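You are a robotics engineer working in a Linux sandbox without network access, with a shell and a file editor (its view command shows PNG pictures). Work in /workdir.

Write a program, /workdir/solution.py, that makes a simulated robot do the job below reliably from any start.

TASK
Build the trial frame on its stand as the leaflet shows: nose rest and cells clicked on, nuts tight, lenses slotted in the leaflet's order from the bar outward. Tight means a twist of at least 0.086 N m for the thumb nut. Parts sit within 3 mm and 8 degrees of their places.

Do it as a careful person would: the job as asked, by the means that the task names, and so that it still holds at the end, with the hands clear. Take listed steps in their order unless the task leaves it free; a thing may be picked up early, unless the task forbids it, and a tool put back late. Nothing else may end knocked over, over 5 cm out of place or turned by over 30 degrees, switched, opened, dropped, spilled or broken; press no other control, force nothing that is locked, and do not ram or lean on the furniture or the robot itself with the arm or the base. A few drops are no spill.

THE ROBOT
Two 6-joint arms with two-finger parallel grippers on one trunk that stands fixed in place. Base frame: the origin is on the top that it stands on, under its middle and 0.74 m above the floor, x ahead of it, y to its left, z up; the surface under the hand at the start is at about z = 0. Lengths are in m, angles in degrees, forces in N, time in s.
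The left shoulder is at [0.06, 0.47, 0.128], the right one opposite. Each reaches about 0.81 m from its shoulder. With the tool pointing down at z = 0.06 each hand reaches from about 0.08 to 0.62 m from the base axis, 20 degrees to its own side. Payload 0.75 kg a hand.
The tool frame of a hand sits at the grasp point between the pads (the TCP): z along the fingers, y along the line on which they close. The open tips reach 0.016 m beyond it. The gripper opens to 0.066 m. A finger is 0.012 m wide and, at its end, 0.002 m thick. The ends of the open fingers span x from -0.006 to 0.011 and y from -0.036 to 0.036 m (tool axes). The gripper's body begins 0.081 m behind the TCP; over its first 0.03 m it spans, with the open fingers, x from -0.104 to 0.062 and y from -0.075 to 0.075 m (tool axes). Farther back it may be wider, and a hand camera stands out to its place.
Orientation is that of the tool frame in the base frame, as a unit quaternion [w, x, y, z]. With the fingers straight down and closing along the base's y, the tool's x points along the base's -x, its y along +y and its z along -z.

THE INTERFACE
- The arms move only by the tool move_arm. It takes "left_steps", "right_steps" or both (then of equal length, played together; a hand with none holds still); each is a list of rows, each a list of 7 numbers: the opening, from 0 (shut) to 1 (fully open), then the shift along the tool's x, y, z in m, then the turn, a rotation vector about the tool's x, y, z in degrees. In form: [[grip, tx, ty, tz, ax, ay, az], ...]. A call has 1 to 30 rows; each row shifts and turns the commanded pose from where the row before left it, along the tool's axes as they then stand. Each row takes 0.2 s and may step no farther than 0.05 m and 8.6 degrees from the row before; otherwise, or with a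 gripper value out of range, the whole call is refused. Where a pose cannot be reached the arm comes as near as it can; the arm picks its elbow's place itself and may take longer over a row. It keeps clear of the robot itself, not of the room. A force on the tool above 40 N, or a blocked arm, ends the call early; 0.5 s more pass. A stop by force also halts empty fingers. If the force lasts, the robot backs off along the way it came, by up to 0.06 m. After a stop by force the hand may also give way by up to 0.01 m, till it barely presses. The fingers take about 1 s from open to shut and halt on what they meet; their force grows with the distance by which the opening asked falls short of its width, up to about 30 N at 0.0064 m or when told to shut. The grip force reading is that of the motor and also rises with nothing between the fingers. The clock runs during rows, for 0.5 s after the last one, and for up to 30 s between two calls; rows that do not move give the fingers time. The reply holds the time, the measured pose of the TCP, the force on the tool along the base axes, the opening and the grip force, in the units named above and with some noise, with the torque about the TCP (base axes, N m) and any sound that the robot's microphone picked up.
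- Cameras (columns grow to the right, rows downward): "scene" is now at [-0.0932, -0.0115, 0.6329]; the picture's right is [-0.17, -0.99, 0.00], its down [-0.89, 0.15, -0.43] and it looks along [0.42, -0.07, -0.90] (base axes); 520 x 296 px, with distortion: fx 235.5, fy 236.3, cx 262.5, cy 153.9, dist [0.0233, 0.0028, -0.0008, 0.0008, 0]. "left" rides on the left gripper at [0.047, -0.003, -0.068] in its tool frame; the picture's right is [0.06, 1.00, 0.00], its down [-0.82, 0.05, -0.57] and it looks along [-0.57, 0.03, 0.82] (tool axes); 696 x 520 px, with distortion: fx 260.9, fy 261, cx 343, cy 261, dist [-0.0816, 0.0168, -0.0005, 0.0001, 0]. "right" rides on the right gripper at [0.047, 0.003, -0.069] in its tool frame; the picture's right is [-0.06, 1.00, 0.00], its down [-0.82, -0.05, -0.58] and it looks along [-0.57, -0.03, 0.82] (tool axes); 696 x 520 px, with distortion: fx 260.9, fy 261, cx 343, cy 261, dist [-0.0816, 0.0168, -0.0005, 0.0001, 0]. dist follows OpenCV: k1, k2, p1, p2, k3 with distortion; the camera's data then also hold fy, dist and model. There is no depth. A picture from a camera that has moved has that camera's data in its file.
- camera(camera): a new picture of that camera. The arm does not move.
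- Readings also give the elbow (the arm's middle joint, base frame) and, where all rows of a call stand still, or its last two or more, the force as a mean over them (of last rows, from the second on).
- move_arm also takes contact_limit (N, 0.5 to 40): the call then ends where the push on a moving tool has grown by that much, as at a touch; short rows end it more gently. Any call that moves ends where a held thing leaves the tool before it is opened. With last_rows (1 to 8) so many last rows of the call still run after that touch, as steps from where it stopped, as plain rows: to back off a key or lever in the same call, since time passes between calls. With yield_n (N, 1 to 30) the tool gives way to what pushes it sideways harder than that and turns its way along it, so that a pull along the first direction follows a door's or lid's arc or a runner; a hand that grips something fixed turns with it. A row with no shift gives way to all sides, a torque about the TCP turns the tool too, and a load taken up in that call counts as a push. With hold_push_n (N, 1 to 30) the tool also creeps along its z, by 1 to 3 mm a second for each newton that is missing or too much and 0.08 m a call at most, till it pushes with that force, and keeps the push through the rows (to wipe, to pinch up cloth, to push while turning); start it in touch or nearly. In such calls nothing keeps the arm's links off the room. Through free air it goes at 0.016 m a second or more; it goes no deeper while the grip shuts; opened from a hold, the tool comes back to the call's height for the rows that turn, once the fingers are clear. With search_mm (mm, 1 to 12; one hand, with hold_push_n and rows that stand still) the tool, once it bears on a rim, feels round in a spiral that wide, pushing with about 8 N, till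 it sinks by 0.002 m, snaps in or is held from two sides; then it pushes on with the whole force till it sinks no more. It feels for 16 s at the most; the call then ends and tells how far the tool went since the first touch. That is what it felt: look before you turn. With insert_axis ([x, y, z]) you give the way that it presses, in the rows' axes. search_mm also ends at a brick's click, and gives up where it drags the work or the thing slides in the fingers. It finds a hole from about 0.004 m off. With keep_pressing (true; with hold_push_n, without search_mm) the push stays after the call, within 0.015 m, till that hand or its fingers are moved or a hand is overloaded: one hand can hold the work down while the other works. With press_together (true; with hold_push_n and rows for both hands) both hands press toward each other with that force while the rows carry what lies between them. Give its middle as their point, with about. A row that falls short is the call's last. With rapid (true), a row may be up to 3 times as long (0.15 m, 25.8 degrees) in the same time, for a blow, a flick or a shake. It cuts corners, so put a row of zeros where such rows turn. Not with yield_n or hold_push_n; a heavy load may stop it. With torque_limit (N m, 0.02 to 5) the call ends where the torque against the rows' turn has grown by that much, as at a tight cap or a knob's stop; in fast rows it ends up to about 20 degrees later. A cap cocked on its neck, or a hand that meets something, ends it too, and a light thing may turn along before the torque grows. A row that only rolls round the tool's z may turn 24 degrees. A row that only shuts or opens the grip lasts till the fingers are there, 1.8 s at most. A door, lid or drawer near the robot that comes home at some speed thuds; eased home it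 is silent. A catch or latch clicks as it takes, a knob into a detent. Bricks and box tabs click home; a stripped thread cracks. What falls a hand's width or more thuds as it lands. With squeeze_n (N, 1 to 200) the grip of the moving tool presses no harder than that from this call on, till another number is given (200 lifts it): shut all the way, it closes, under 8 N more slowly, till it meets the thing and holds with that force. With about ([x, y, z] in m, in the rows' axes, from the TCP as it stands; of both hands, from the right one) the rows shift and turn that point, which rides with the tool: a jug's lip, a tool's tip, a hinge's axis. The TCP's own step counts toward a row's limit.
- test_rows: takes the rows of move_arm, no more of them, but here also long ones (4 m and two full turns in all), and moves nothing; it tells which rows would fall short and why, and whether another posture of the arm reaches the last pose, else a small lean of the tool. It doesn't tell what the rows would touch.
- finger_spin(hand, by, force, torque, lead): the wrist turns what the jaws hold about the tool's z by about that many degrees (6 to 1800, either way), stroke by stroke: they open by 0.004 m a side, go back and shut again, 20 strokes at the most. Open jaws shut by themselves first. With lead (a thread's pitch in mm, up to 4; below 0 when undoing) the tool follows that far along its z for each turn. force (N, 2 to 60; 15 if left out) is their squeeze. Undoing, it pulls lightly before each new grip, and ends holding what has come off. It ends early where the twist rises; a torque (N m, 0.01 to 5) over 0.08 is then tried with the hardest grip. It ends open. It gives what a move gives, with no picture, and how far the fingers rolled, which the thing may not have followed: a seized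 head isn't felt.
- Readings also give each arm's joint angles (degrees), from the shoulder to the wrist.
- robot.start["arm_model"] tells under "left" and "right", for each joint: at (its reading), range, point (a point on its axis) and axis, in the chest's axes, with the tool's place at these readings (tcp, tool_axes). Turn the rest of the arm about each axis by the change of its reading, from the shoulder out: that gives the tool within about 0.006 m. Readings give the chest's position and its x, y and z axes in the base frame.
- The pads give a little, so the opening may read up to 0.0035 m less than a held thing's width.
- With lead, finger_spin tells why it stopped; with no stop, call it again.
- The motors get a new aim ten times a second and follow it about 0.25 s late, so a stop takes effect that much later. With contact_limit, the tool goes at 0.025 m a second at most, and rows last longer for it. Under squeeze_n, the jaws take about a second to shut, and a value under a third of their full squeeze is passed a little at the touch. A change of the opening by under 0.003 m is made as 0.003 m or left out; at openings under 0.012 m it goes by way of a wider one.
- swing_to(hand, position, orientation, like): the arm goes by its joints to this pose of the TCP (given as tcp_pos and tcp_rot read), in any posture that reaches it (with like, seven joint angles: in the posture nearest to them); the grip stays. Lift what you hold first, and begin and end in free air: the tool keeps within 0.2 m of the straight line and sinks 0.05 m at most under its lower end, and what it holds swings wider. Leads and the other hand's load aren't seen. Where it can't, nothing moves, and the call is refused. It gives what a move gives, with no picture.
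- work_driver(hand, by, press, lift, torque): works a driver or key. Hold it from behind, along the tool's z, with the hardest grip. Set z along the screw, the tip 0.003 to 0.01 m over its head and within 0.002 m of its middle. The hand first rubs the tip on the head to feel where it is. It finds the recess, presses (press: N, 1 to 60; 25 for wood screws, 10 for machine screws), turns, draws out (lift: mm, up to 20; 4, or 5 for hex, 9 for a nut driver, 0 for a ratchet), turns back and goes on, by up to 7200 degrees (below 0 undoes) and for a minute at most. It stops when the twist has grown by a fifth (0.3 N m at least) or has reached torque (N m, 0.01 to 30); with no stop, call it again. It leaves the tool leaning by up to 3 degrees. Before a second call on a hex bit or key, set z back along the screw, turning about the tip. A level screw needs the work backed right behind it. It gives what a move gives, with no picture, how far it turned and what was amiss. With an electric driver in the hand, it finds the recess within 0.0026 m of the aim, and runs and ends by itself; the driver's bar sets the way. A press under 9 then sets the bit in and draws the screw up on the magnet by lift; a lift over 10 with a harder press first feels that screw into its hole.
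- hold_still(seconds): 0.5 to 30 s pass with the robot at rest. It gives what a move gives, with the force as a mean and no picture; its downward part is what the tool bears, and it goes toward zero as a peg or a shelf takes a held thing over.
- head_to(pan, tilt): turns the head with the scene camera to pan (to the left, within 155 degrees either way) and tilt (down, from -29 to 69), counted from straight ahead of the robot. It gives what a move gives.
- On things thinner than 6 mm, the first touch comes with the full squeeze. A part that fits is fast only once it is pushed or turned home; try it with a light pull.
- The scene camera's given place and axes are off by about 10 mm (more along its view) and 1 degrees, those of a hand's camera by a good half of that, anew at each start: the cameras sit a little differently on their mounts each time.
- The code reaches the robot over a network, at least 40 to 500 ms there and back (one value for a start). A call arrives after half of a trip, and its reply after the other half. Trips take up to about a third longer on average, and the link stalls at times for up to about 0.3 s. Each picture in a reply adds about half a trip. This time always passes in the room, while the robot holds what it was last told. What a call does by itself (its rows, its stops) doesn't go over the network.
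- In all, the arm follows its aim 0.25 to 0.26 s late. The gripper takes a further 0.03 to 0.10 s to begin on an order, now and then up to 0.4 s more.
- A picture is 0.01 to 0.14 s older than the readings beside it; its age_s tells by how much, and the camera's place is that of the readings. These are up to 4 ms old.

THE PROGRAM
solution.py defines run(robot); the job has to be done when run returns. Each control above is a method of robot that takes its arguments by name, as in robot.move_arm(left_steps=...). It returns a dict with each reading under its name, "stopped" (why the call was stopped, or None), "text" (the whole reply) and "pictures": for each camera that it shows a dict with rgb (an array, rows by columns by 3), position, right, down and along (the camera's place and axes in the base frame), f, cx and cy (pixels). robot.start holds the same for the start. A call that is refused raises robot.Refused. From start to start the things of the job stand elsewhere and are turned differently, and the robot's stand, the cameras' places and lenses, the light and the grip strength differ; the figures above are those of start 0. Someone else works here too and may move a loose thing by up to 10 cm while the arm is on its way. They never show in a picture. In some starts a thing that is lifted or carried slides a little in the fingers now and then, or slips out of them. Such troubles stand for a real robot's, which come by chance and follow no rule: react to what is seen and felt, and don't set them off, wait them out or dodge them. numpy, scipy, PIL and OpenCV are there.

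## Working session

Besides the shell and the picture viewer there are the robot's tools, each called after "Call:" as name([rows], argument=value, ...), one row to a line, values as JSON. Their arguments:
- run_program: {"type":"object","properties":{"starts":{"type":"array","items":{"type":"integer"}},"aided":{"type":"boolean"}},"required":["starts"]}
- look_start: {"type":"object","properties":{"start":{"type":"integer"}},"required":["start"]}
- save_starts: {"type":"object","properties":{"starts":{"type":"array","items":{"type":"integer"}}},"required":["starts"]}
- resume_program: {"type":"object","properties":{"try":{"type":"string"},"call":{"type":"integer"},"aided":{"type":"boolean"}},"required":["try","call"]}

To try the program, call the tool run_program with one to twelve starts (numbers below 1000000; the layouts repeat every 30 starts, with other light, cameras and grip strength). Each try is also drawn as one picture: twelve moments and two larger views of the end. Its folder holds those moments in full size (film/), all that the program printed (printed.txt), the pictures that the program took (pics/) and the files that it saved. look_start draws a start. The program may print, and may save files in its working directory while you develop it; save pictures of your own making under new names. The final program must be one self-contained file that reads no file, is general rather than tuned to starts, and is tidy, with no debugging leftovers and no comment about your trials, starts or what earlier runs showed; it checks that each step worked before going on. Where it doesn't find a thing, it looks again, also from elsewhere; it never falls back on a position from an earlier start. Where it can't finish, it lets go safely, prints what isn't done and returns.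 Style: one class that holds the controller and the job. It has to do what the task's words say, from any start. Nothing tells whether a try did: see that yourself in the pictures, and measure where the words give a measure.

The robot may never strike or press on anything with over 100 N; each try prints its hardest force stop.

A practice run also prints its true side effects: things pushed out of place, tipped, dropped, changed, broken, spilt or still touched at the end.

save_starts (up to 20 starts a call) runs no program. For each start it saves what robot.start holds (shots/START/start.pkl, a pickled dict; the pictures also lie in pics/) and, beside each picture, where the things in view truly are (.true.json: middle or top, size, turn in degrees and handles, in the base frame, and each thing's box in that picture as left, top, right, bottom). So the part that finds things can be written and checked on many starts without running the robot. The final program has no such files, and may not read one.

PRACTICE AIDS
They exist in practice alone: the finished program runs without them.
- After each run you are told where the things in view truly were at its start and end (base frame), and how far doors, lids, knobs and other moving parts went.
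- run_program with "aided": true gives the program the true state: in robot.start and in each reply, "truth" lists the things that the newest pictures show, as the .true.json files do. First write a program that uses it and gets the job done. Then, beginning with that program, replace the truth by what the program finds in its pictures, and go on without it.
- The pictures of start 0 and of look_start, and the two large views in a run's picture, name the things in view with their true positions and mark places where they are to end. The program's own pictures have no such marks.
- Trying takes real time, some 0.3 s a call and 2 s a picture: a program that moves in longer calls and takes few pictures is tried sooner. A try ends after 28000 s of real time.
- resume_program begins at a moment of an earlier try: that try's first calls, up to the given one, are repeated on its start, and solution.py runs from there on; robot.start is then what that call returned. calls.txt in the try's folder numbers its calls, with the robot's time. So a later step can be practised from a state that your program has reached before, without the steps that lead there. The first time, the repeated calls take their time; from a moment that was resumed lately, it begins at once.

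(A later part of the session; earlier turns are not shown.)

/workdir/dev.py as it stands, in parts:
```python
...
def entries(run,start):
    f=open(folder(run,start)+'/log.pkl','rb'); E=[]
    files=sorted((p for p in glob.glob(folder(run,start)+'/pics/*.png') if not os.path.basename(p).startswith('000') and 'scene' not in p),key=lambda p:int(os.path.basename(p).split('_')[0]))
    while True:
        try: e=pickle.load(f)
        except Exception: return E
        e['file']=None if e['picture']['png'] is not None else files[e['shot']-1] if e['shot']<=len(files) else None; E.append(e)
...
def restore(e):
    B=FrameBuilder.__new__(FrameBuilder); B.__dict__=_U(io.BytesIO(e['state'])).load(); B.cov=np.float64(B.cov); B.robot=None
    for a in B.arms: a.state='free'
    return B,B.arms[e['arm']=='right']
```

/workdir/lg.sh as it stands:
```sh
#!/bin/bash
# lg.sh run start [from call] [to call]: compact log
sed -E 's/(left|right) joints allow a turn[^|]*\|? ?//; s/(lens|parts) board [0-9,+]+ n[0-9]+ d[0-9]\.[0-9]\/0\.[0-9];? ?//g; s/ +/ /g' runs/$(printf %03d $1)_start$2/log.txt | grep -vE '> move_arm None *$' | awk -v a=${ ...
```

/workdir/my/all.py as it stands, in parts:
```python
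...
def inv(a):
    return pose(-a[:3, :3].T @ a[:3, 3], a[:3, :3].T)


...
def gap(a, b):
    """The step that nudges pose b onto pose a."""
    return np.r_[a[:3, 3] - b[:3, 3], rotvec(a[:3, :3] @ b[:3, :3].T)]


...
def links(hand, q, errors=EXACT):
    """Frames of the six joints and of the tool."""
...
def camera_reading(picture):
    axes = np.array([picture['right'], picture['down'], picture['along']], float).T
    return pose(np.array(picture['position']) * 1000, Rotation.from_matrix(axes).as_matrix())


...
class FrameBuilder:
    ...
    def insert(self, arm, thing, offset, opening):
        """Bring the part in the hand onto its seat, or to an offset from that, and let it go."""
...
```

```bash
cd /workdir && cat src/b_models.py src/d_arms.py; cat x_log.py x_exp.py build.sh ev.sh c.sh dev.py
```

```text
# ---------------------------------------------------------------------------
# The things of the job. In each, x runs along the bar, z is up and the front
# is toward -y, as they stand in the finished frame.
# ---------------------------------------------------------------------------

PLATE_TOP = 8


def moved(solids, by):
    return [s + np.array(by, float) for s in solids]


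def wall(span, foot, top, heights, axis=0):
    """A wall drawn out along an axis that narrows from its foot to its top."""
    low, knee, high = heights
    return prism([(foot[0], low), (foot[1], low), (foot[1], knee), (top[1], high),
                  (top[0], high), (foot[0], knee)], span, axis)


def stand_solids():
    side = wall((60.3, 78.3), (5.5, 8.4), (6.6, 8.4), (64, 70, 72))
    front = [box((60.3, 81.6), (-8.4, 8.4), (8, 64)), *mirrored([side], 1),
             wall((-8.4, 8.4), (78.7, 81.6), (79.7, 81.6), (64, 70, 72), 1)]
    rear = [box((-7.8, 7.8), (-4.9, 4.9), (8, 76.3)),
            *mirrored([wall((-4.9, 4.9), (5.2, 7.8), (6.1, 7.8), (76.3, 80.5, 82.3), 1)])]
    return {'teal': [plate(91.7, 79.7, 9.8, 8)]
            + mirrored(moved(front, (0, -30, 0)) + moved(rear, (70, 50, 0)))}


def parts_board_solids():
    posts = [box((48.2, 61.8), (y - 4.7, y + 4.7), (8, 70)) for y in (12, 78)]
    posts.append(box((60.2, 71.8), (-76.7, -67.3), (8, 54.3)))
    posts += [prism(circle(1.7, (2, y), 8), (8, 12)) for y in (-75, -35)]
    rest = [box((-7.9, 7.9), (75.1, 84.9), (8, 42)), *mirrored([box((5.6, 7.9), (75.1, 84.9), (42, 48))]),
            prism(circle(5.9), (8, 43)), prism(circle(1.7, count=8), (43, 46.5))]
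    return {'wood': [plate(99.8, 99.8, 7.7, 8)],
            'steel': posts + moved(rest, (-42, -65, 0)) + moved(rest, (-80, -65, 0))}


def lens_board_solids():
    holder = mirrored([box((-21.5, 21.5), (2.7, 4.9), (8, 24.2))], 1)
    holder += mirrored([box((20.3, 21.5), (-2.7, 2.7), (8, 24.2))])
    rest = [box((-4.8, 4.8), (-8.4, 8.4), (8, 20)), *mirrored([box((-4.8, 4.8), (6, 8.4), (20, 24))], 1)]
    holders = [s for x in (-62, 0, 62) for y in (-8, -68) for s in moved(holder, (x, y, 0))]
    return {'wood': [plate(99.8, 99.8, 7.7, 8)], 'steel': holders + mirrored(moved(rest, (55, 62, 0)))}


def bar_solids():
    stud = np.vstack([prism(circle(1.9, (70, 0), 16), (0, 8.8)), prism(circle(0.6, (70, 0), 16), (11,))])
    ribs = [box((x - 0.4, x + 0.4), (-4.8, 4.8), (0, 2.2)) for x in (7.9, 21.8, 42)]
    return {'dark': [box((-77.8, 77.8), (-4.9, 4.9), (-11.8, 0))], 'steel': mirrored([stud] + ribs)}


def clip_solids(half):
    return [box((-half, half), (-8.35, 8.35), (0, 4)), *mirrored([box((-half, half), (5.5, 8.35), (-11, 0))], 1)]


def cell_solids():
    jaw = [box((19.9, 22.9), (-31.3, -9), (-45, -33.1))]
    floor = [box((-8.2, 8.2), (-31.3, -9), (-58, -55.2))]
    for y in (-8.9, -15.9, -22.9, -29.9):
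        jaw.append(wall((15.5, 19.9), (y - 1.4, y + 1.4), (y - 0.2, y + 0.2), (-45, -33.5, -31.2)))
        floor.append(wall((-6.6, 6.6), (y - 1.4, y + 1.4), (y - 0.2, y + 0.2), (-55.2, -53, -50.5)))
    hoop = ring(17, 23.3, (-9, -5.7), 1, (0, -35.7)) + [box((-7.8, 7.8), (-9, -5.7), (-14.5, -9))]
    return {'steel': clip_solids(7.8) + hoop + mirrored(jaw) + floor}


def nose_rest_solids():
    pad = carry(pose((5.85, 0, -33.3), (0, -30, 0)), box((-1.3, 1.3), (6.3, 19.6), (-7.6, 7.6)))
    return {'orange': clip_solids(5.9) + [prism(circle(5.15), (4, 11.8))],
            'steel': [box((-2.9, 2.9), (6, 9.3), (-27, -8.6))], 'pale': mirrored([pad])}


def side_arm_solids():
    hook = carry(pose((0, 115.3, -9), (-46.5, 0, 0)), box((-2.85, 2.85), (-23, 23), (-3.8, 3.8)))
    return {'steel': ring(2.8, 6.5, (0, 3), count=16) + [box((-2.4, 2.4), (5, 23.5), (0, 3))],
            'dark': [box((-4.4, 4.4), (22.6, 99), (0.2, 9.6)), hook]}


def nut_solids():
    return {'brass': ring(2.35, 7.8, (3, 12)) + ring(2.35, 5.5, (0, 3))}


def lens_solids(colour):
    return {colour: ring(13.6, 18.85, (-1.35, 1.35), 1, count=32) + [box((-6.7, 6.7), (-1.35, 1.35), (17, 40.6))]}


def finger_solids():
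    """The finger on the +y side of a shut hand, in the tool's frame."""
    def piece(*outline):
        return np.array([(x, y, z) for x, z in outline for y in (
            0.111 * (16 - z) - 0.33, np.interp(z, (-42, -35.5, 16), (25.5, 21.7, 1.7)))])

    bulge = [(19.43 + 7.75 * math.cos(a * RAD), -49.63 + 7.75 * math.sin(a * RAD))
             for a in (45, 25, 5, -15, -35, -55, -72)]
    front, back = [(8.23, 16), (11.93, -1), (19.42, -35.5)], [(-1.47, 16), (-7.97, -1), (-21.1, -35.5)]
    hole = [(2.07, -1), (8.58, -35.5), (9.89, -42.4), (18.86, -51.9), (20.2, -52.6), (17.63, -54.7),
            (-18.45, -54.7), (-11.1, -35.5)]
    neck, heel, toe = (18.9, -38), (-19.5, -58.1), (18.85, -58.1)
    return [piece(*front[:2], *back[:2]), piece(*front[1:], *hole[:2]), piece(front[2], neck, *hole[1:3]),
            piece(neck, *bulge[:4], *hole[2:4]), piece(*bulge[3:], toe, *hole[3:5]), piece(toe, *hole[4:6]),
            piece(toe, heel, *hole[5:7]), piece(*back[1:], hole[0], hole[7]),
            piece(back[2], (-26.1, -48.6), (-26.9, -52), (-26.7, -54.6), heel, *hole[6:]),
            box((-19.5, 18.85), (7.9, 25.5), (-70.15, -58.1))]
# ---------------------------------------------------------------------------
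# The arms: six joints each, and the errors by which they differ from their readings.
# ---------------------------------------------------------------------------

SIDE = {'left': 1, 'right': -1}
UPPER, BEND, FORE, TOOL = 305.94, 11.25, 299.87, 199.82
LOWEST = np.array([-172, -100, 27, -150, 12, -172])
HIGHEST = np.array([172, 68, 172, 150, 123, 172])
PARKED = np.array([10.0, -25, 105, 0, 88, 0])
# Newton metres by which each joint resists a turn of one degree.
STIFFNESS = np.array([1.1, 6.7, 5.7, 0.25, 0.94, 0.26])
# Spread of: joint offsets, sag of shoulder and elbow, the base's pose, link lengths, the tool's pose.
ERROR_SPREAD = np.array([1, 1.5, 1.5, 2.5, 2.5, 2.5, 0.5, 0.5, 9, 9, 5, 0.5, 0.5, 0.5, 1.5, 1.5,
                         0.7, 0.7, 0.7, 0.2, 0.2, 0.2])
EXACT = np.zeros(len(ERROR_SPREAD))


def turn_y(angle, p=(0, 0, 0)):
    c, s = math.cos(angle * RAD), math.sin(angle * RAD)
    return np.array([[c, 0, s, p[0]], [0, 1, 0, p[1]], [-s, 0, c, p[2]], [0, 0, 0, 1]])


def turn_z(angle, p=(0, 0, 0)):
    c, s = math.cos(angle * RAD), math.sin(angle * RAD)
    return np.array([[c, -s, 0, p[0]], [s, c, 0, p[1]], [0, 0, 1, p[2]], [0, 0, 0, 1]])


def leverage(q):
    """How gravity loads the shoulder and the elbow."""
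    fore = math.sin((q[1] + q[2]) * RAD)
    return np.array([math.sin((q[1] + BEND) * RAD) + 0.6 * fore, fore]) - (1.0, 0.9)


def arm_base(hand, errors):
    return pose(errors[8:11] + (60, 470 * SIDE[hand], 128), errors[11:14])


def links(hand, q, errors=EXACT):
    """Frames of the six joints and of the tool."""
    q = q + errors[:6]
    q[1:3] += errors[6:8] * leverage(q)
    side, frames = -SIDE[hand], [arm_base(hand, errors)]
    for step in (turn_z(side * q[0]), turn_y(q[1] + BEND), turn_y(q[2] - BEND, (0, 0, UPPER + errors[14])),
                 turn_z(side * q[3], (0, 0, FORE + errors[15])), turn_y(q[4]), turn_z(side * q[5]),
                 pose(errors[16:19] + (0, 0, TOOL), errors[19:22])):
        frames.append(frames[-1] @ step)
    return frames[1:]


def joints_for(hand, tool, errors=EXACT):
    """Joint readings that put the tool there; out of reach, the elbow comes out straight."""
    flange = inv(arm_base(hand, errors)) @ tool @ inv(pose(errors[16:19] + (0, 0, TOOL), errors[19:22]))
    x, y, z = flange[:3, 3]
    upper, fore = UPPER + errors[14], FORE + errors[15]
    elbow = math.acos(min(1, max(-1, (x * x + y * y + z * z - upper ** 2 - fore ** 2) / (2 * upper * fore))))
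    lift = math.atan2(math.hypot(x, y), z) - math.atan2(fore * math.sin(elbow), upper + fore * math.cos(elbow))
    heading = math.atan2(y, x)
    w = (turn_z(heading / RAD) @ turn_y((lift + elbow) / RAD)).T @ flange
    side = -SIDE[hand]
    q = np.array([side * heading, lift, elbow, side * math.atan2(w[1, 2], w[0, 2]),
                  math.acos(min(1, max(-1, w[2, 2]))), side * math.atan2(w[2, 1], -w[2, 0])]) / RAD
    q[1:3] += (-BEND, BEND)
    q[1:3] -= errors[6:8] * leverage(q)
    return q - errors[:6]


def slack(q):
    """How far the joints are from their nearest limit."""
    return min((q - LOWEST).min(), (HIGHEST - q).min())


def error_jacobian(hand, q, errors):
    """The tool's motion, in the room's frame, for each of the arm's errors."""
    frames = links(hand, q, errors)
    moves = [adjoint(f) for f in frames]
    axes = np.array([m[:, 4] if k in (1, 2, 4) else -SIDE[hand] * m[:, 5] for k, m in enumerate(moves[:6])]).T
    return np.c_[axes, axes[:, 1:3] * leverage(q), adjoint(pose(frames[0][:3, 3])),
                 moves[1][:, 2], moves[2][:, 2], moves[6]]


def yielding(hand, q, point, force):
    """By how much the joints' aims have to lead them for a point of the tool to push with a force."""
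    at = carry(links(hand, q)[-1], point)
    slope = (adjoint(pose(-at)) @ error_jacobian(hand, q, EXACT))[:3, :6]
    return force @ slope / (1000 * RAD) / STIFFNESS


def leaning(hand, tool, pivot, lean):
    """A pose of the tool turned about a point in the room, so that the fingers point away from the shoulder."""
    axis = unit(np.cross(pivot - arm_base(hand, EXACT)[:3, 3], EZ))
    return pose(pivot, lean * axis) @ pose(-pivot) @ tool


def tool_reading(reply, hand):
    w, x, y, z = reply[hand + '_tcp_rot']
    return pose(np.array(reply[hand + '_tcp_pos']) * 1000, Rotation.from_quat((x, y, z, w)).as_matrix())


def joint_reading(reply, hand):
    """The joints' angles, refined by the tool's pose, which is read more finely."""
    q = np.delete(reply[hand + '_joint angles'], 2)
    tool = links(hand, q)[-1]
    weight = np.array([1, 1, 1, 1.3, 1.3, 1.3])
    slope = (adjoint(pose(-tool[:3, 3])) @ error_jacobian(hand, q, EXACT)[:, :6]) * weight[:, None]
    miss = gap(tool_reading(reply, hand), tool) * weight
    return q + np.linalg.solve(slope.T @ slope + np.eye(6), slope.T @ miss)


def camera_reading(picture):
    axes = np.array([picture['right'], picture['down'], picture['along']], float).T
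    return pose(np.array(picture['position']) * 1000, Rotation.from_matrix(axes).as_matrix())


def drag(q, way):
    """By how much each joint's aim has to lead it, against gravity and against friction along its way."""
    load = leverage(q)[0]
    sag = np.array([0, -1.1 - 0.8 * load, -0.33, 0.5 * math.sin(q[3] * RAD) * math.sin(q[4] * RAD),
                    -0.3 * math.sin((q[1] + q[2] + q[4]) * RAD), 0])
    return sag + way * np.array([0.22, 0.92 + 0.3 * load, 0.48, 0.18, 0.25, 0.22])


def between(a, b, share):
    return nudge(a, gap(b, a) * share)


def pointing(direction, side):
    """Axes with z along a direction and x as nearly as may be toward a side."""
    z = unit(direction)
    y = unit(np.cross(z, side))
    return np.c_[np.cross(y, z), y, z]


FINGERS = finger_solids()
# For keeping clear of things: a finger as plain wedges, and the rail, wrist, bracket and camera of a hand.
FINGER = make_shape({'dark': [
    np.vstack([box((-2, 8.5), (0, 1.9), (16,)), box((-21.5, 19.5), (0, 22), (-35.5,))]),
    box((-27, 27), (0, 26), (-81, -35.5))]})
PALM = make_shape({'dark': [
    box((-22, 22), (-75, 75), (-103, -81)), prism(circle(38, count=8), (-235, -101)),
    box((-104, -20), (-24, 24), (-135, -81)), box((20, 62), (-16, 16), (-110, -62))]})
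FINGER_ROOT = box((-21, 19), (8, 26), (-85, -68))
FOREARM = make_shape({'dark': [box((-35, 35), (-40, 40), (-310, 30))]})
PALM_CLOUD = PALM.cloud[np.unique((PALM.cloud / 9).round(), axis=0, return_index=True)[1]]
FINGER_CLOUD = FINGER.cloud[np.unique((FINGER.cloud / 3).round(), axis=0, return_index=True)[1]]


def both_fingers(points, opening):
    points = points + (0, opening / 2, 0)
    return [points, points * (1, -1, 1)]


def hand_cloud(opening):
    return np.vstack([PALM_CLOUD, *both_fingers(FINGER_CLOUD, opening)])


def hand_hull(opening):
    return np.vstack([PALM.hull, *both_fingers(FINGER.hull, opening)])


def hand_clearance(points, narrow, wide, reach=6.0):
    """How far points (in the tool's frame) stay from a hand whose opening goes from narrow to wide.

    The palm is given 4 mm more room than the fingers.
    """
    if len(points) == 0:
        return reach
    folded, y = points.copy(), np.abs(points[:, 1])
    folded[:, 1] = np.minimum(y - narrow / 2, np.maximum(y - wide / 2, 1.0))
    return -max(depth_in(FINGER, folded, reach).max(), depth_in(PALM, points, reach + 4).max() + 4)


# Balls (x, y, z, radius) that cover a hand, for keeping it from the other arm and the room.
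HAND_BALLS = np.array([(2, 18, -5, 26), (2, -18, -5, 26), (0, 32, -50, 36), (0, -32, -50, 36), (0, 48, -92, 36),
                       (0, -48, -92, 36), (-72, 0, -108, 46), (42, 0, -86, 34), (0, 0, -125, 48), (0, 0, -190, 48)])
MAST_BALLS = np.linspace((0, 0, 30, 50), (-60, 0, 630, 50), 12)
# The middle of what a hand's camera sees beside the fingers, as a direction in the tool's frame.
SIGHT = np.array([-0.156, 0, 0.988])
DOWN = np.diag([-1.0, 1.0, -1.0])


def arm_balls(hand, q, errors):
    frames = links(hand, q, errors)
    shoulder, elbow, wrist = (frames[k][:3, 3] for k in (1, 2, 3))
    limbs = np.vstack([np.linspace(shoulder, elbow, 5), np.linspace(elbow, wrist, 7)[1:-1]])
    return np.vstack([np.c_[limbs, np.full(len(limbs), 50)],
                      np.c_[carry(frames[6], HAND_BALLS[:, :3]), HAND_BALLS[:, 3]]])


def ball_gap(a, b):
    return (np.linalg.norm(a[:, None, :3] - b[:, :3], axis=2) - a[:, 3:] - b[:, 3]).min()


import pickle,os,io,time,traceback,re
np.set_printoptions(precision=1,suppress=True,linewidth=190)
class _P(pickle.Pickler):
    def persistent_id(s,o):
        for k,v in SHAPES.items():
            if o is v: return k
        if isinstance(o,SimpleNamespace) and (hasattr(o,'slope_x') or hasattr(o,'planes')): return 'none'
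    def reducer_override(s,o):
        return (SimpleNamespace,(),o.__dict__) if isinstance(o,Node) else NotImplemented
class _U(pickle.Unpickler):
    def persistent_load(s,k): return SHAPES.get(k)
    def find_class(s,m,n): return Node if n in('Node','SimpleNamespace') else super().find_class(m,n)
_SKIP=('robot','logf','shot','now','truth','txt','ncall','depth')
def _dump(B):
    f=io.BytesIO(); _P(f).dump({k:v for k,v in B.__dict__.items() if k not in _SKIP and not callable(v)}); return f.getvalue()
def _s(x):
    if isinstance(x,Node): return x.name if hasattr(x,'name') else f'grasp{carry(x.tool,BITE)}z{x.tool[:3,2]}y{x.tool[:3,1]}'
    if isinstance(x,np.ndarray): return str(twist(x) if x.shape==(4,4) else x)
    if isinstance(x,float): return f'{x:.2f}'
    if isinstance(x,(list,tuple)): return '['+','.join(map(_s,x))+']'
    return '' if callable(x) or isinstance(x,SimpleNamespace) else str(x)
class Logged(FrameBuilder):
    def __init__(s,robot,state=None):
        s.logf=open('log.pkl','wb'); s.txt=open('log.txt','w'); s.shot=s.now=s.ncall=s.depth=0; s.truth=robot.start.get('truth')
        if state is None: super().__init__(robot)
        else: s.trouble=''; s.__dict__.update(_U(io.BytesIO(state)).load()); s.robot=robot; [t.__dict__.setdefault(k,0) for t in s.things for k in 'run pushes reviews impasses'.split()]; s.take_readings(robot.start)
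    def note(s,*a): s.txt.write(f'{s.now:6.0f} c{s.ncall} '+' '*s.depth+' '.join(map(_s,a))+'\n'); s.txt.flush()
    def take_readings(s,reply):
        s.now=reply['time']; return super().take_readings(reply)
    def call(s,control,**kw):
        s.ncall+=1; r=super().call(control,**kw)
        extra=[l for l in r.get('text','').split('\n') if l.strip() and not re.match(r'(time|left_|right_|chest|head pan|(left|right) joints allow)',l)]
        if extra or r['stopped']: s.note('  >',control,r['stopped'],' | '.join(extra)[:500])
        return r
    def snap(s,arm,picture=None):
        given=picture is not None
        if not given:
            s.ncall+=1; r=s.robot.camera(camera=arm.name); picture=r['pictures'][arm.name]; s.truth=r.get('truth')
        p={k:v for k,v in picture.items() if k!='rgb'}
        p['png']=cv2.imencode('.png',np.uint8(picture['rgb']))[1] if given else None
        s.shot+=not given
        cov=s.cov; s.cov=np.float32(cov); state=_dump(s); s.cov=cov
        pickle.dump(dict(state=state,picture=p,arm=arm.name,truth=s.truth,time=s.now,shot=s.shot,where=[f.name for f in traceback.extract_stack()[-9:-1] if f.name not in('w','look')]),s.logf); s.logf.flush()
        s.merits=[]
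        return super().snap(arm,picture)
    def fit(s,view,thing,*a,**k):
        f=super().fit(view,thing,*a,**k); s.merits.append((thing,f)); return f
    def look(s,arm,*things):
        was={t:inv(s.place_of(arm))@s.place_of(t) for t in s.things if t.state!='unseen'}
        v=super().look(arm,*things); out=[]
        for t in dict.fromkeys(t for t,f in s.merits):
            F=[f for u,f in s.merits if u is t]; d=''
            if t in was and t in v.seen: g=gap(inv(s.place_of(arm))@s.place_of(t)@pose(t.shape.middle),was[t]@pose(t.shape.middle)); d=f' d{np.linalg.norm(g[:3]):.1f}/{np.linalg.norm(g[3:]):.1f}'
            out.append(('' if t in v.seen else '!')+t.name+' '+','.join(f'{merit(f)*100:.0f}' for f in F[:2])+(f'+{len(F)-2}' if len(F)>2 else '')+f' n{F[0].count}'+d)
        s.merits=[]; s.note(f'#{s.shot}',arm.name[0].upper(),'; '.join(out)); return v
    def aside(s,*a):
        r=super().aside(*a); s.note('aside',np.linalg.norm(r,axis=1)); return r
    def plan(s,thing):
        t=time.process_time()
        r=super().plan(thing); s.note('PLAN',thing.name,f'{time.process_time()-t:.1f}s'); return r
    def best_fit(s,views,thing,places,spread):
        f=super().best_fit(views,thing,places,spread)
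        if f and (len(places)>1 or merit(f)>0.3): s.note('best',thing.name,len(places),float(merit(f)),carry(f.place,thing.shape.middle),'up',f.place[2,:3])
        return f
    def take_hold(s,arm,*a):
        try: super().take_hold(arm,*a)
        finally: s.note('opening',float(arm.opening))
    def advance(s,thing):
        os.makedirs('states',exist_ok=True); open(f'states/{s.ncall}.pkl','wb').write(_dump(s))
        if s.now>LIMIT: raise TimeoutError
        try: super().advance(thing)
        except Setback as e:
            if SKIP and ('no way' in str(e) or thing.steps>=SKIP) and thing.kind!='bar':
                s.note('SKIPPED',thing.name,e); s.recover()
                for a in s.arms:
                    if a.load: s.set_aside(a)
                for t in s.parts:
                    if t is thing or t.base is thing or (thing.kind=='side arm' and t.name==thing.name.replace('side arm','nut')): t.done=t.examined=True
            else: raise
def _wrap(name):
    def w(s,*a,**k):
        s.note(name.upper(),*a); s.depth+=1
        try: return getattr(FrameBuilder,name)(s,*a,**k)
        finally: s.depth-=1
    setattr(Logged,name,w)
for _n in 'pick insert hand_over lay_down examine find search recover park lose tighten run_down straighten make_way push_home check_frame survey set_aside review_load'.split():
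    if hasattr(FrameBuilder,_n): _wrap(_n)
LIMIT,SKIP=1e9,0
def run(robot):
    state=open(RESUME,'rb').read() if 'RESUME' in globals() else None
    B=Logged(robot,state)
    try:
        if 'experiment' in globals(): experiment(B)
        elif state is None: B.build()
        else: B.get_bearings=lambda:0; B.build()
    except Exception: B.note(traceback.format_exc()[-600:])
    B.note('END')
LIMIT,SKIP=2400,14
#!/bin/bash
# build.sh [extra dev files]: concatenates the sources into solution.py
cd /workdir; cat src/[a-z]_*.py "$@" > solution.py; python -c "import ast;ast.parse(open('solution.py').read())"; wc -l solution.py
#!/bin/bash
# ev.sh run start [from to]: one-line event list
./lg.sh $1 $2 $3 $4 | grep -E "^c[0-9]+ +([A-Z_]{4,}|twists|>)|^[A-Za-z]*Error|^ *File" | grep -vE "PLAN|RECOVER|PARK|SEARCH|snap *$" | sed -E 's/ grasp.*//; s/ ?\[.*//; s/(PICK|INSERT|LAY_DOWN) (l|r)(eft|ight) /\1 \2 /; s/SETBACK the /!/; s/left /L/g; s/right /R/g; s/side arm/arm/; s/nose rest/nose/; s/ lens//; s/EXAMINE/ex/; s/INSERT/ins/; s/PICK/pk/; s/PUSH_HOME/push/; s/RUN_DOWN/run/; s/HAND_OVER/ho/; s/LAY_DOWN/lay/; s/TIGHTEN/tight/; s/STRAIGHTEN/str/; s/(twists [0-9]+).* ([-0-9]+ [-0-9]+ [-0-9]+)$/\1:\2/' | cut -c1-90 | awk '{if($2=="pk"||$2=="ex"||$2=="run"||$2=="tight"||$2=="twists"||$2=="LOSE"||$2=="FIND"){$1=""}; printf "%s;", $0}'; echo
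#!/bin/bash
# c.sh run start from to [width]: very compact log
W=${5:-140} ./lg.sh $1 $2 $3 $4 | grep -vE "PLAN|RECOVER|PARK" | sed -E 's/stand [0-9,]+ n[0-9]+ d[0-4]\.[0-9.\/]+; ?//; s/^c[0-9]+ +(lower|press|aside)/\1/; s/\[0\. 0\. 0\. 0\. 0\. 0\.\] //; s/ -?0\. ?\]/]/g' | awk '/^(lower|press|aside)/{printf "%s; ",$0; next} {print}'
import glob,pickle,time,sys
exec(compile(''.join(open(f).read() for f in sorted(glob.glob('/workdir/src/[a-z]_*.py'))),'/workdir/my/all.py','exec'))
open('/workdir/my/all.py','w').write(''.join(open(f).read() for f in sorted(glob.glob('/workdir/src/[a-z]_*.py'))))
from lib import sheet,load
np.set_printoptions(precision=2,suppress=True,linewidth=190)
def tile(ims,out='my/a.png',width=1800):
    rows=[[]]
    for im in ims:
        if rows[-1] and sum(i.shape[1]+4 for i in rows[-1])+im.shape[1]>width: rows.append([])
        rows[-1].append(im)
    R=[]
    for r in rows:
        h=max(i.shape[0] for i in r); x=np.hstack([cv2.copyMakeBorder(i,0,h-i.shape[0]+4,0,4,0) for i in r]); R.append(x)
    w=max(r.shape[1] for r in R); cv2.imwrite(out,np.vstack([cv2.copyMakeBorder(r,0,0,0,w-r.shape[1],0) for r in R]))
MOUNT={'left':pose((47.05,-2.82,-68.7),(-28.083,-26.428,83.64)),'right':pose((47.05,2.82,-68.7),(-26.85,-28.553,90.216))}
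def start_truth(s):
    import json; T={}
    for f in glob.glob(f'/workdir/shots/{s}/pics/*.true.json'):
        for t in json.load(open(f))['things']: T[t['name'],tuple(t['centre'])]=t
    return list(T.values())
class Fake:
    class Refused(Exception): pass
    def __init__(s,start): s.start=start
def fake(s): return Fake(pickle.load(open(f'/workdir/shots/{s}/start.pkl','rb')))
def draw(rgb,view,items,scale=2,crop=None,flip=True,text=''):
    "items: (shape, place in room[, others]) or fit lines"
    im=cv2.resize(np.uint8(rgb)[:,:,::-1],None,fx=scale,fy=scale,interpolation=cv2.INTER_CUBIC); P=[]
    for it in items:
        o=outline(view,it[0],inv(view.pose)@it[1],it[2] if len(it)>2 else (),2.5); P.append(o.pixel)
        if not len(o.pixel): continue
        off,w=find_edges(view,o,3); g=borne_out(off,w,np.zeros(len(off)),1.0)
        for p,gg in zip(o.pixel,g): cv2.circle(im,tuple(np.round(((p+0.5)*scale-0.5)*4).astype(int)),3,(0,255,0) if gg>0.3 else (0,0,255),-1,cv2.LINE_AA,2)
    if crop is not None and len(np.vstack(P)):
        P=np.vstack(P if crop>0 else P[-1:]); lo=np.maximum(0,(P.min(0)-abs(crop))*scale).astype(int); hi=((P.max(0)+abs(crop))*scale).astype(int); im=im[lo[1]:hi[1],lo[0]:hi[0]]
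    im=np.ascontiguousarray(im[::-1,::-1] if flip else im)
    if text: cv2.putText(im,text,(3,14),0,0.5,(255,0,255),1,cv2.LINE_AA)
    return im
STARTS=list(range(30))+[46,76,106,136,166,196,226,256]
class Sim:
    "kinematic stand-in for the robot: rows are followed exactly"
    class Refused(Exception): pass
    def __init__(s,n):
        s.start=fake(n).start; s.T={h:tool_reading(s.start,h) for h in SIDE}; s.op={h:66. for h in SIDE}; s.t=0; s.q={h:joints_for(h,s.T[h]) for h in SIDE}
        s.m={h:inv(s.T[h])@camera_reading(s.start['pictures'][h]) for h in SIDE}
    def reply(s):
        r={'stopped':None,'time':s.t,'text':''}
        for h,T in s.T.items():
            q=s.q[h]; T=links(h,q)[-1]; x,y,z,w=Rotation.from_matrix(T[:3,:3]).as_quat()
            r.update({h+'_tcp_pos':T[:3,3]/1000,h+'_tcp_rot':[w,x,y,z],h+'_joint angles':np.insert(q,2,0),h+'_opening':s.op[h]/1000,h+'_ft_force':[0,0,0],h+'_torque':[0,0,0],h+'_grip_force':0})
        return r
    def play(s,h):
        a=joints_for(h,s.T[h]); s.q[h]=np.clip(s.q[h],a-drag(a,1),a-drag(a,-1))
    def swing_to(s,hand,position,orientation,like):
        s.T[hand]=tool_reading({hand+'_tcp_pos':position,hand+'_tcp_rot':orientation},hand); s.play(hand); return s.reply()
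    def move_arm(s,**kw):
        for h in SIDE:
            for r in kw.get(h+'_steps',[]): s.T[h]=s.T[h]@pose(np.array(r[1:4])*1000,r[4:]); s.op[h]=66*r[0]; s.t+=0.2; s.play(h)
        return s.reply()
    def camera(s,camera):
        C=tool_reading(s.reply(),camera)@s.m[camera]; p=dict(s.start['pictures'][camera]); p.update(position=C[:3,3]/1000,right=C[:3,0],down=C[:3,1],along=C[:3,2]); return {'pictures':{camera:p}}
import io,os,json
class _U(pickle.Unpickler):
    def persistent_load(s,k): return SHAPES.get(k)
    def find_class(s,m,n): return Node if n in('Node','SimpleNamespace') else super().find_class(m,n)
def folder(run,start): return f'/workdir/runs/{run:03d}_start{start}'
def entries(run,start):
    f=open(folder(run,start)+'/log.pkl','rb'); E=[]
    files=sorted((p for p in glob.glob(folder(run,start)+'/pics/*.png') if not os.path.basename(p).startswith('000') and 'scene' not in p),key=lambda p:int(os.path.basename(p).split('_')[0]))
    while True:
        try: e=pickle.load(f)
        except Exception: return E
        e['file']=None if e['picture']['png'] is not None else files[e['shot']-1] if e['shot']<=len(files) else None; E.append(e)
def pic(e):
    p=dict(e['picture']); p['rgb']=cv2.imdecode(p['png'],1) if p['png'] is not None else cv2.imread(e['file'])[:,:,::-1]; return p
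def restore(e):
    B=FrameBuilder.__new__(FrameBuilder); B.__dict__=_U(io.BytesIO(e['state'])).load(); B.cov=np.float64(B.cov); B.robot=None
    for a in B.arms: a.state='free'
    return B,B.arms[e['arm']=='right']
```

```bash
cd /workdir && cp -r src old/src_ctx8 && cat > my/q20.py <<'EOF'
import sys; sys.path.insert(0,'/workdir')
from dev import *
for start in (32,47,50,51,34,36):
    E=entries(22,start); D={'left':[],'right':[]}
    for e in E:
        if e['picture']['png'] is not None: continue
        B,arm=restore(e); T=links(arm.name,arm.q)[-1]; C=camera_reading(e['picture'])
        g=gap(C@inv(arm.mount),T); D[arm.name].append(g)
    for h,d in D.items():
        d=np.array(d); n=np.linalg.norm(d[:,:3],axis=1)
        print(start,h,len(d),'mean',d.mean(0),'sd',d.std(0),'p50,p90,max',np.percentile(n,[50,90,100]))
EOF
python my/q20.py
```

```text
32 left 104 mean [-0.12  0.09  0.13 -0.02  0.05 -0.01] sd [0.42 0.45 0.31 0.09 0.1  0.05] p50,p90,max [0.67 0.91 1.58]
32 right 92 mean [-0.11  0.57 -0.02 -0.02  0.02 -0.04] sd [0.55 0.35 0.37 0.1  0.06 0.06] p50,p90,max [0.89 1.27 1.77]
47 left 95 mean [-0.12 -0.11 -0.22  0.02  0.    0.06] sd [0.3  0.26 0.32 0.05 0.05 0.04] p50,p90,max [0.49 0.81 1.53]
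47 right 88 mean [-0.51  0.71  0.17  0.02  0.07 -0.02] sd [0.45 0.5  0.31 0.05 0.04 0.04] p50,p90,max [1.11 1.53 1.68]
50 left 88 mean [-0.11 -0.05 -0.15 -0.04  0.06 -0.02] sd [0.25 0.24 0.36 0.11 0.13 0.06] p50,p90,max [0.38 0.83 1.48]
50 right 146 mean [-0.64 -0.79  0.09 -0.05  0.05  0.03] sd [0.78 0.53 0.34 0.14 0.08 0.05] p50,p90,max [1.34 1.88 2.44]
51 left 103 mean [-0.03 -0.09 -0.03 -0.1   0.07  0.04] sd [0.28 0.24 0.31 0.06 0.08 0.04] p50,p90,max [0.39 0.7  1.38]
51 right 121 mean [-0.89 -0.34 -0.13 -0.07  0.02 -0.02] sd [0.69 0.9  0.29 0.08 0.12 0.06] p50,p90,max [1.53 2.   2.48]
34 left 123 mean [-0.01  0.02 -0.11  0.   -0.    0.03] sd [0.26 0.27 0.23 0.07 0.08 0.05] p50,p90,max [0.42 0.67 0.82]
34 right 87 mean [-1.04  0.11 -0.23  0.02  0.03  0.  ] sd [0.66 0.47 0.31 0.05 0.05 0.04] p50,p90,max [1.46 1.85 2.18]
36 left 34 mean [ 0.01 -0.03  0.04  0.05  0.02 -0.03] sd [0.18 0.2  0.3  0.04 0.06 0.04] p50,p90,max [0.29 0.57 0.91]
36 right 149 mean [ 0.22  1.38  0.12  0.04 -0.    0.02] sd [0.68 0.89 0.29 0.08 0.07 0.06] p50,p90,max [1.97 2.22 2.32]
```

```bash
cd /workdir && for s in 49 39 34 54; do echo "== $s"; ./ev.sh 22 $s; done
```

```text
== 49
c0 SURVEY; pk r bar;c36 ins r bar; ex nose; pk l nose;c82 ho nose;c99 ins r nose;c127 push nose;c151 push nose;c173 push nose;c203 push nose; pk l Lcell;c248 ins l Lcell;c250 !bar is not as it was;c251 SET_ASIDE left; LOSE Lcell; ex bar; pk l bar;c286 !bar is not between the fingers as it should be; ex bar; LOSE bar; FIND bar; ex bar;c311 MAKE_WAY bar; ex bar;c319 MAKE_WAY bar; ex bar;c327 MAKE_WAY bar; ex bar;c335 MAKE_WAY bar; ex bar;c343 MAKE_WAY bar;
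== 39
c0 SURVEY; pk r bar;c34 ins r bar;c67 !bar does not go in;c68 ins r bar; ex nose; pk l nose;c123 ho nose;c153 ins r nose; ex Lcell; pk l Lcell;c196 !Lcell does not show; ex Lcell; LOSE Lcell; FIND Lcell; ex Lcell; pk l Lcell;c229 ho Lcell;c246 ins r Lcell; ex Rcell; pk l Rcell;c307 ho Rcell;c325 ins r Rcell; pk l Larm;c376 ins l Larm; ex Larm;c419 push Larm;c421 !bar is not as it was; ex bar;c428 push Larm; pk l Rarm;c478 ins l Rarm; ex Lnut; pk l Lnut;c521 ins l Lnut;c538 !stand does not show;c539 SURVEY;c541 ins l Lnut;c558 !stand does not show;c559 SURVEY;c561 ins l Lnut; run Lnut; run Lnut; tight Lnut; twists 21:12 12 13; ex Rnut; pk l Rnut;c706 ins l Rnut;c708 !bar is not as it was;c708 SET_ASIDE left; LOSE Rnut; ex bar;c735 push bar; ex bar;c763 push bar; ex bar; pk l bar;c810 MAKE_WAY bar;c810 SET_ASIDE left;c810 SETBACK there is no room to put the bar down;c811 REVIEW_LOAD left;c813 ins l bar; ex nose; ex Lcell; ex Rcell; ex Larm; ex Rarm; ex Lnut; FIND Rnut; ex Rnut; pk l Rnut;c912 ins l Rnut; run Rnut; run Rnut; tight Rnut; twists 32:13 11 13; pk r red;c1037 ins r red; pk r black;c1093 ins r black;c1119 !black does not go in;c1120 ins r black;c1146 !black does not go in;c1147 ins r black;c1174 !black does not go in;c1175 ins r black;c1200 !black does not go in;c1201 ins r black; pk r yellow;c1245 ins r yellow; pk r blue;c1286 ho blue;c1306 ho blue;c1325 ins r blue; pk r green;c1372 ins r green; pk r white;TimeoutError;
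== 34
c0 SURVEY; pk r bar;c35 ins r bar; ex nose; pk l nose;c88 ho nose;c111 ins r nose; ex nose;c140 push nose;c142 !bar is not as it was; ex bar;c148 push bar; ex bar;c176 push bar; ex bar;c196 push nose; ex Lcell; pk l Lcell;c234 ho Lcell;c257 ins r Lcell; ex Rcell; pk l Rcell;c316 ho Rcell;c334 ins r Rcell; pk l Larm;c372 ins l Larm; pk l Rarm;c407 ins l Rarm; ex Lnut; pk l Lnut;c447 ins l Lnut; run Lnut; run Lnut; tight Lnut; twists 23:10 11 14; ex Rnut; pk l Rnut;c574 ins l Rnut; run Rnut; run Rnut; tight Rnut; twists 33:11 11 11; pk r red;c698 ins r red; pk r black;c734 ins r black; pk r yellow;c782 ins r yellow; pk r blue;c828 ins r blue; pk r green;c863 ins r green; pk r white;c910 ins r white;c941 str Lcell;c956 str Rcell;c977 CHECK_FRAME; ex red; pk l red;c1003 !red is not between the fingers as it should be; ex red;c1010 MAKE_WAY red; ex red;c1016 MAKE_WAY red; ex red;c1022 MAKE_WAY red; ex red;c1028 MAKE_WAY red; ex red;c1034 MAKE_WAY red;
== 54
c0 SURVEY; pk r bar;c35 ins r bar; pk l nose;c83 ins l nose; pk l Lcell;c128 ins l Lcell;c148 push Lcell; pk l Rcell;c185 ins l Rcell; pk l Larm;c228 ins l Larm; ex Rarm; pk l Rarm;c267 ins l Rarm; pk l Lnut;c317 ins l Lnut; ex Lnut; run Lnut; run Lnut; tight Lnut; twists 29:11 14 14; ex Rnut; pk l Rnut;c450 ins l Rnut; run Rnut; run Rnut; tight Rnut; twists 27:12 15 13; pk r red;c578 ins r red; pk r black;c617 ins r black; pk r yellow;c656 ins r yellow; pk r blue;c694 ins r blue; pk r green;c727 ins r green; pk r white;c779 ins r white;c796 str Lcell;c812 str Rcell;c827 CHECK_FRAME; ex black;c841 MAKE_WAY black; ex black;c847 MAKE_WAY black; ex black;c853 MAKE_WAY black; ex black;c859 MAKE_WAY black; ex black;c865 MAKE_WAY black; ex black;c871 MAKE_WAY black;
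```

```bash
cd /workdir && cat > my/q21.py <<'EOF'
import sys; sys.path.insert(0,'/workdir')
from dev import *
for start in (32,47,50,51,34,36,39,54):
    E=entries(22,start); D={'left':[],'right':[]}
    for e in E:
        if e['picture']['png'] is not None: continue
        B,arm=restore(e); T=links(arm.name,arm.q)[-1]; C=camera_reading(e['picture'])
        D[arm.name].append((T,C))
    for h,d in D.items():
        A=np.vstack([np.c_[T[:3,:3],np.eye(3)] for T,C in d]); b=np.concatenate([C[:3,3]-T[:3,3] for T,C in d])
        x=np.linalg.lstsq(A,b,rcond=None)[0]; r=(A@x-b).reshape(-1,3)
        m=B.arms[h=='right'].mount
        print(start,h,len(d),'mount',x[:3],'off',x[3:],'start mount',m[:3,3],'res sd',r.std(0))
EOF
python my/q21.py
```

```text
32 left 104 mount [ 47.1   -2.84 -68.41] off [0.02 0.04 0.08] start mount [ 47.05  -2.35 -68.45] res sd [0.18 0.16 0.32]
32 right 92 mount [ 47.03   2.84 -68.32] off [-0.07  0.67 -0.54] start mount [ 47.04   3.41 -67.86] res sd [0.18 0.2  0.36]
47 left 95 mount [ 47.06  -2.82 -68.31] off [-0.03  0.03  0.21] start mount [ 47.29  -3.05 -68.76] res sd [0.17 0.16 0.32]
47 right 88 mount [ 45.04   2.73 -65.39] off [-0.69  0.33 -0.66] start mount [ 45.69   3.12 -64.57] res sd [0.15 0.17 0.25]
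50 left 88 mount [ 47.1   -2.85 -68.45] off [-0.05 -0.02 -0.01] start mount [ 47.01  -2.7  -68.75] res sd [0.2  0.2  0.36]
50 right 146 mount [ 47.07   2.82 -68.46] off [-0.54 -0.63 -0.81] start mount [ 47.3    2.02 -67.64] res sd [0.21 0.17 0.3 ]
51 left 103 mount [ 47.1   -2.83 -68.33] off [-0.11 -0.    0.22] start mount [ 46.71  -2.67 -68.66] res sd [0.17 0.18 0.29]
51 right 121 mount [ 47.09   2.83 -68.4 ] off [-0.94 -0.23 -0.91] start mount [ 48.1    2.45 -67.73] res sd [0.18 0.17 0.24]
34 left 123 mount [ 47.1   -2.81 -68.48] off [-0.04  0.03  0.08] start mount [ 47.21  -2.65 -68.74] res sd [0.15 0.16 0.22]
34 right 87 mount [ 47.07   2.78 -68.39] off [-0.77  0.19 -0.71] start mount [ 47.84   2.98 -67.96] res sd [0.15 0.15 0.27]
36 left 34 mount [ 47.06  -2.79 -68.5 ] off [ 0.02 -0.    0.05] start mount [ 46.85  -2.78 -68.57] res sd [0.13 0.16 0.29]
36 right 149 mount [ 47.09   2.85 -68.48] off [ 0.07  0.95 -0.95] start mount [ 46.83   3.85 -67.36] res sd [0.15 0.16 0.25]
39 left 136 mount [ 47.06  -2.83 -68.4 ] off [-0.01  0.03  0.12] start mount [ 46.85  -2.77 -68.77] res sd [0.2  0.19 0.47]
39 right 139 mount [ 47.06   2.82 -68.35] off [ 0.13  0.79 -0.71] start mount [ 47.24   3.75 -67.76] res sd [0.2  0.19 0.44]
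54 left 86 mount [ 47.09  -2.86 -68.48] off [-0.05  0.02 -0.02] start mount [ 47.01  -3.09 -68.34] res sd [0.18 0.16 0.48]
54 right 84 mount [ 46.89   2.81 -68.09] off [-0.67  0.26 -0.63] start mount [ 47.34   3.11 -67.76] res sd [0.17 0.18 0.48]
```

```bash
cd /workdir && ./c.sh 22 49 36 290 150 | cut -c1-700
```

```text
c36 #12 R bar 74 n369 d1.8/1.5
c36 INSERT right bar 23.80
c38 #13 R bar 61,62 n465 d0.1/0.4
c40 #14 R bar 65,59 n363 d0.0/0.1
c46 #15 R bar 64,64 n369 d0.0/0.1
aside [0.6 1.5]; c53 #16 R bar 64,60 n369 d0.0/0.0
aside [0.3 0.3]; lower 6.52 6.14 [0.3 1.1 2.6] [-0.2 -0.5]; lower 3.52 3.14 [ 1.8 3.9 -1. ] [0. 0.3]; lower 0.52 0.85 [ 3.2 4.2 14.4] [-0.3 0.3]; lower -2.48 0.85 [ 4.2 4.5 14.6] [-0.4 0.2]; c61 #17 R bar 61,63 n476 d0.5/0.3
c61 sits True [ 0.3 -0.1 0.1] 0.11 [0.1 0.1]
c61 EXAMINE nose rest
c63 #18 L 
c65 #19 L 
c67 #20 L stand 71 n149 d0.7/0.3
c67 best nose rest 1 0.55 [309.9 263.5 16.9] up [ 1. 0. -0.1]
c67 best nose rest 24 0.55 [309.9 263.5 16.9] up [ 1. 0. -0.1]
c67 PICK left nose rest grasp[ 6. 13. -34.]z[-1. 0.]y[0. 1.] 37.30
c70 #21 L nose rest 70 n170 d0.3/2.9
c72 #22 L nose rest 59,59 n283 d0.7/1.2
aside [0.4]; lower 0.20 -0.01 [ 0.7 -0.4 3. ] [ 0.3 -0.5]; c80 opening 13.20
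c82 #23 L !stand 31 n44; nose rest 58,59 n302 d0.4/0.9
c82 HAND_OVER nose rest grasp[ 0. 0. -1.5]z[ 0. 0. -1.]y[0. 1.] [235.6 -10.2 190.1 35.3 -34.8 84.2]
c84 #24 L nose rest 52,52 n303 d0.2/0.4
c86 #25 R nose rest 33,33+10 n119 d1.8/0.2
c88 #26 R nose rest 38,40+10 n151 d1.8/0.1
c90 #27 R nose rest 49,48 n183 d2.1/0.2
aside [0.8]; c96 opening 16.10
c99 #28 R nose rest 49,49 n162 d0.6/0.6
c99 INSERT right nose rest 30.70
c102 #29 R nose rest 55,55 n154 d0.9/1.0; bar 61,63 n365 d0.7/0.6
c104 #30 R nose rest 56,56 n154 d0.4/0.3; bar 57,58 n409 d0.7/1.1
c110 #31 R nose rest 49,48 n154 d0.1/0.3; bar 62,65 n431 d0.1/0.3
aside [1.1 1.1]; c117 #32 R nose rest 52,51 n155 d0.1/0.1; bar 59,60 n455 d0.4/0.1
aside [0.4 0.3]; lower 9.35 10.56 [-3.9 -8.5] [-0.8 -0.2]; lower 6.35 4.94 [7. 9.9 1.1] [1.1 0.4]; lower 3.35 4.77 [-1.9 -1.3] [-1.3 -0.3]; lower 0.35 1.25 [6.5 9.4 0.6] [ 0.5 -0.2]; lower -2.65 0.25 [-2. -3.6 2.5] [0.3 0.2]; lower -5.65 -0.14 [ 2.9 4.8 12.7] [-0.4 -0.3]; c127 #33 R bar 62,65 n434 d0.8/0.1; nose rest 49,50 n158 d0.6/0.5
c127 sits True [0.1 0. 1.1] 0.52 [1.1]
c127 PUSH_HOME nose rest
c131 #34 R bar 61,64 n291 d1.2/0.6; nose rest 48,47 n150 d1.3/0.7
c133 #35 R bar 59,64 n283 d0.2/0.2; nose rest 50,51 n155 d0.2/0.2
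aside [0.5]; lower 0.00 2.71 [3.7 6.7 0.4] [-1.2 -0.8]; lower -3.00 0.83 [ 6.8 10.6 4.1] [-0.9 -0.4]; lower -6.00 0.83 [5.9 7.7 3.8] [-0.7 -0.3]; lower -9.00 1.06 [6. 7. 8.] [-0.5 -0.8]; press 0.23 [-0.1 3. 8.8]; press 0.27 [4.4 4.6 7.6]; press -0.40 [1.4 3.2 6.6]; press -0.70 [-3. -6.5 3.7]; press -1.90 [ 4.5 8.4 13.7]; press -6.40 [0.5 2.4 1.7]; c151 #36 R bar 62,64 n276 d1.8/0.2; nose rest 50,50 n162 d1.9/0.4
c151 sits True [0.3 0.1 2.2] 0.48 [2.2]
c151 PUSH_HOME nose rest
c153 #37 R bar 61,64 n278 d0.5/0.2; nose rest 49,49 n155 d0.5/0.4
c155 #38 R bar 59,63 n290 d0.3/0.1; nose rest 50,51 n156 d0.3/0.2
aside [0.6]; lower 0.00 2.90 [4.9 7. 0.7] [-0.6 0.1]; lower -3.00 -0.19 [5.3 7.9 6.1] [-1. -1.]; lower -6.00 0.01 [ 1. 0.2 -1. ] [-0.7 -0.8]; lower -9.00 -0.27 [6.9 8.8 7.8] [-0.6 -1.]; press 0.30 [4.2 9.5 8.6]; press 0.10 [ 7.5 9.3 10.6]; press 0.01 [2.4 2.8 9.2]; press 0.47 [ 2.7 3.1 10.3]; press -1.15 [ 5.9 8.6 17.1]; press -12.69 [0.6 1.2 0.9]; c173 #39 R bar 70,70 n298 d0.7/0.3; nose rest 50,50 n143 d1.1/0.6
c173 sits True [-0.4 -0.2 1.8] 0.57 [1.8]
c173 PUSH_HOME nose rest
c175 #40 R bar 65,63 n293 d0.9/0.9; nose rest 51,50 n152 d1.1/1.0
c177 #41 R bar 60,64 n278 d0.2/0.2; nose rest 50,52 n155 d0.2/0.2
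aside [1.7]; aside [0.9]; lower 0.00 0.95 [4.9 9.4 1.4] [-2.2 0.3]; lower -3.00 0.27 [8.2 9.7 4.1] [-1.4 0.5]; press 0.11 [4.3 8.6 4.6]; press 0.65 [4.7 8. 2.4]; press 5.12 [-0.3 1.1 0.3]; press 5.42 [2.6 3.3 1.3]; press 6.72 [-4.4 -6.7 -1.7]; press 6.09 [1.9 2.9 2.2]; press 5.01 [-2. -4.9 0.3]; press 0.80 [-3.8 -4.1 1. ]; press -0.86 [0.4 1.3 2.3]; press -5.39 [-0.1 -2. 1.1]; c203 #42 R bar 63,64 n328 d1.1/0.1; nose rest 50,50 n234 d1.5/1.4
c203 sits True [0.2 0.3 2.2] 1.48 [2.2]
c203 PUSH_HOME nose rest
c205 #43 R bar 63,65 n287 d1.3/0.2; nose rest 46,46 n152 d1.3/0.3
c207 #44 R bar 61,69 n295 d0.4/0.1; nose rest 53,51 n152 d0.4/0.1
aside [2.7]; aside [1.4]; aside [0.4]; lower 0.00 0.20 [-2.9 -6.8 0.3] [0.3 0.8]; lower -3.00 -0.47 [ 3. 3.7 15.1] [-0.3 0.3]; press 0.28 [-0.8 -0.4 8.5]; press 0.06 [ 0.9 0. 10. ]; press -2.65 [ 6.2 5.1 18.9]; press -21.13 [0.7 0.5 3.2]; c233 #45 R bar 37,58 n280 d3.1/7.7; !nose rest 8,11 n143
c233 sits False [-0. -0.] 0.00 [0.]
c233 PICK left left cell grasp[ 0. 0. -1.5]z[ 0. 0. -1.]y[0. 1.] 40.70
c236 #46 L left cell 59,59 n481 d1.1/0.4
c238 #47 L left cell 61,60 n541 d1.0/0.4
aside [0.5]; lower -0.74 -0.61 [ 0.5 -0.2 2.6] [-0.6 -0.2]; c246 opening 16.10
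c248 #48 L left cell 64,64 n465 d0.5/0.4
c248 INSERT left left cell 30.70
c250 #49 L left cell 63,62 n494 d0.2/0.4; bar 48,51 n222 d0.7/2.0
c250 SETBACK the bar is not as it was
c251 SET_ASIDE left
lower 73.04 73.52 [ 1.2 -6.8 -0.1] [ 0.3 -0.2]; lower 70.04 70.60 [-0.2 -1.2 2.3] [-0. 0.5]; lower 67.04 67.01 [ 0.4 -2.2 2. ] [ 0.1 -0.3]; lower 64.04 64.39 [ 0.6 -1.9 1.3] [-0.3 -0.2]; lower 61.04 61.90 [-0.3 -0.8 1.9] [-0.3 -0.]; lower 58.04 58.39 [ 0.1 -1. 2.7] [-0.5 0.7]; lower 55.04 56.33 [ 0.5 -3.3 2.6] [-0.2 -0.7]; lower 52.04 51.81 [ 0.8 -1.2 2.7] [-0.4 -0.4]; lower 49.04 50.03 [ 1.5 -0.6 12.6] [-0.1 -0.1]; lower 46.04 49.79 [ 1.4 -0.9 15.2] [-0.4 0.2]; c263 LOSE left cell
c266 EXAMINE bar
c268 #50 L 
c270 #51 L stand 64,63 n496 d0.7/0.2
c273 #52 R 
c273 PICK left bar grasp[-30. 0. -4.]z[ 0. 0. -1.]y[0. 1.] 33.80
c276 #53 L bar 41,32 n395 d1.0/5.9
c278 #54 L bar 41,31 n453 d0.6/0.3
aside [0.3]; lower -1.00 -1.75 [ 0.5 -1.7 2.1] [ 0.9 -0.3]; c286 opening 13.80
c286 SETBACK the bar is not between the fingers as it should be
c288 EXAMINE bar
c290 #55 L 
```

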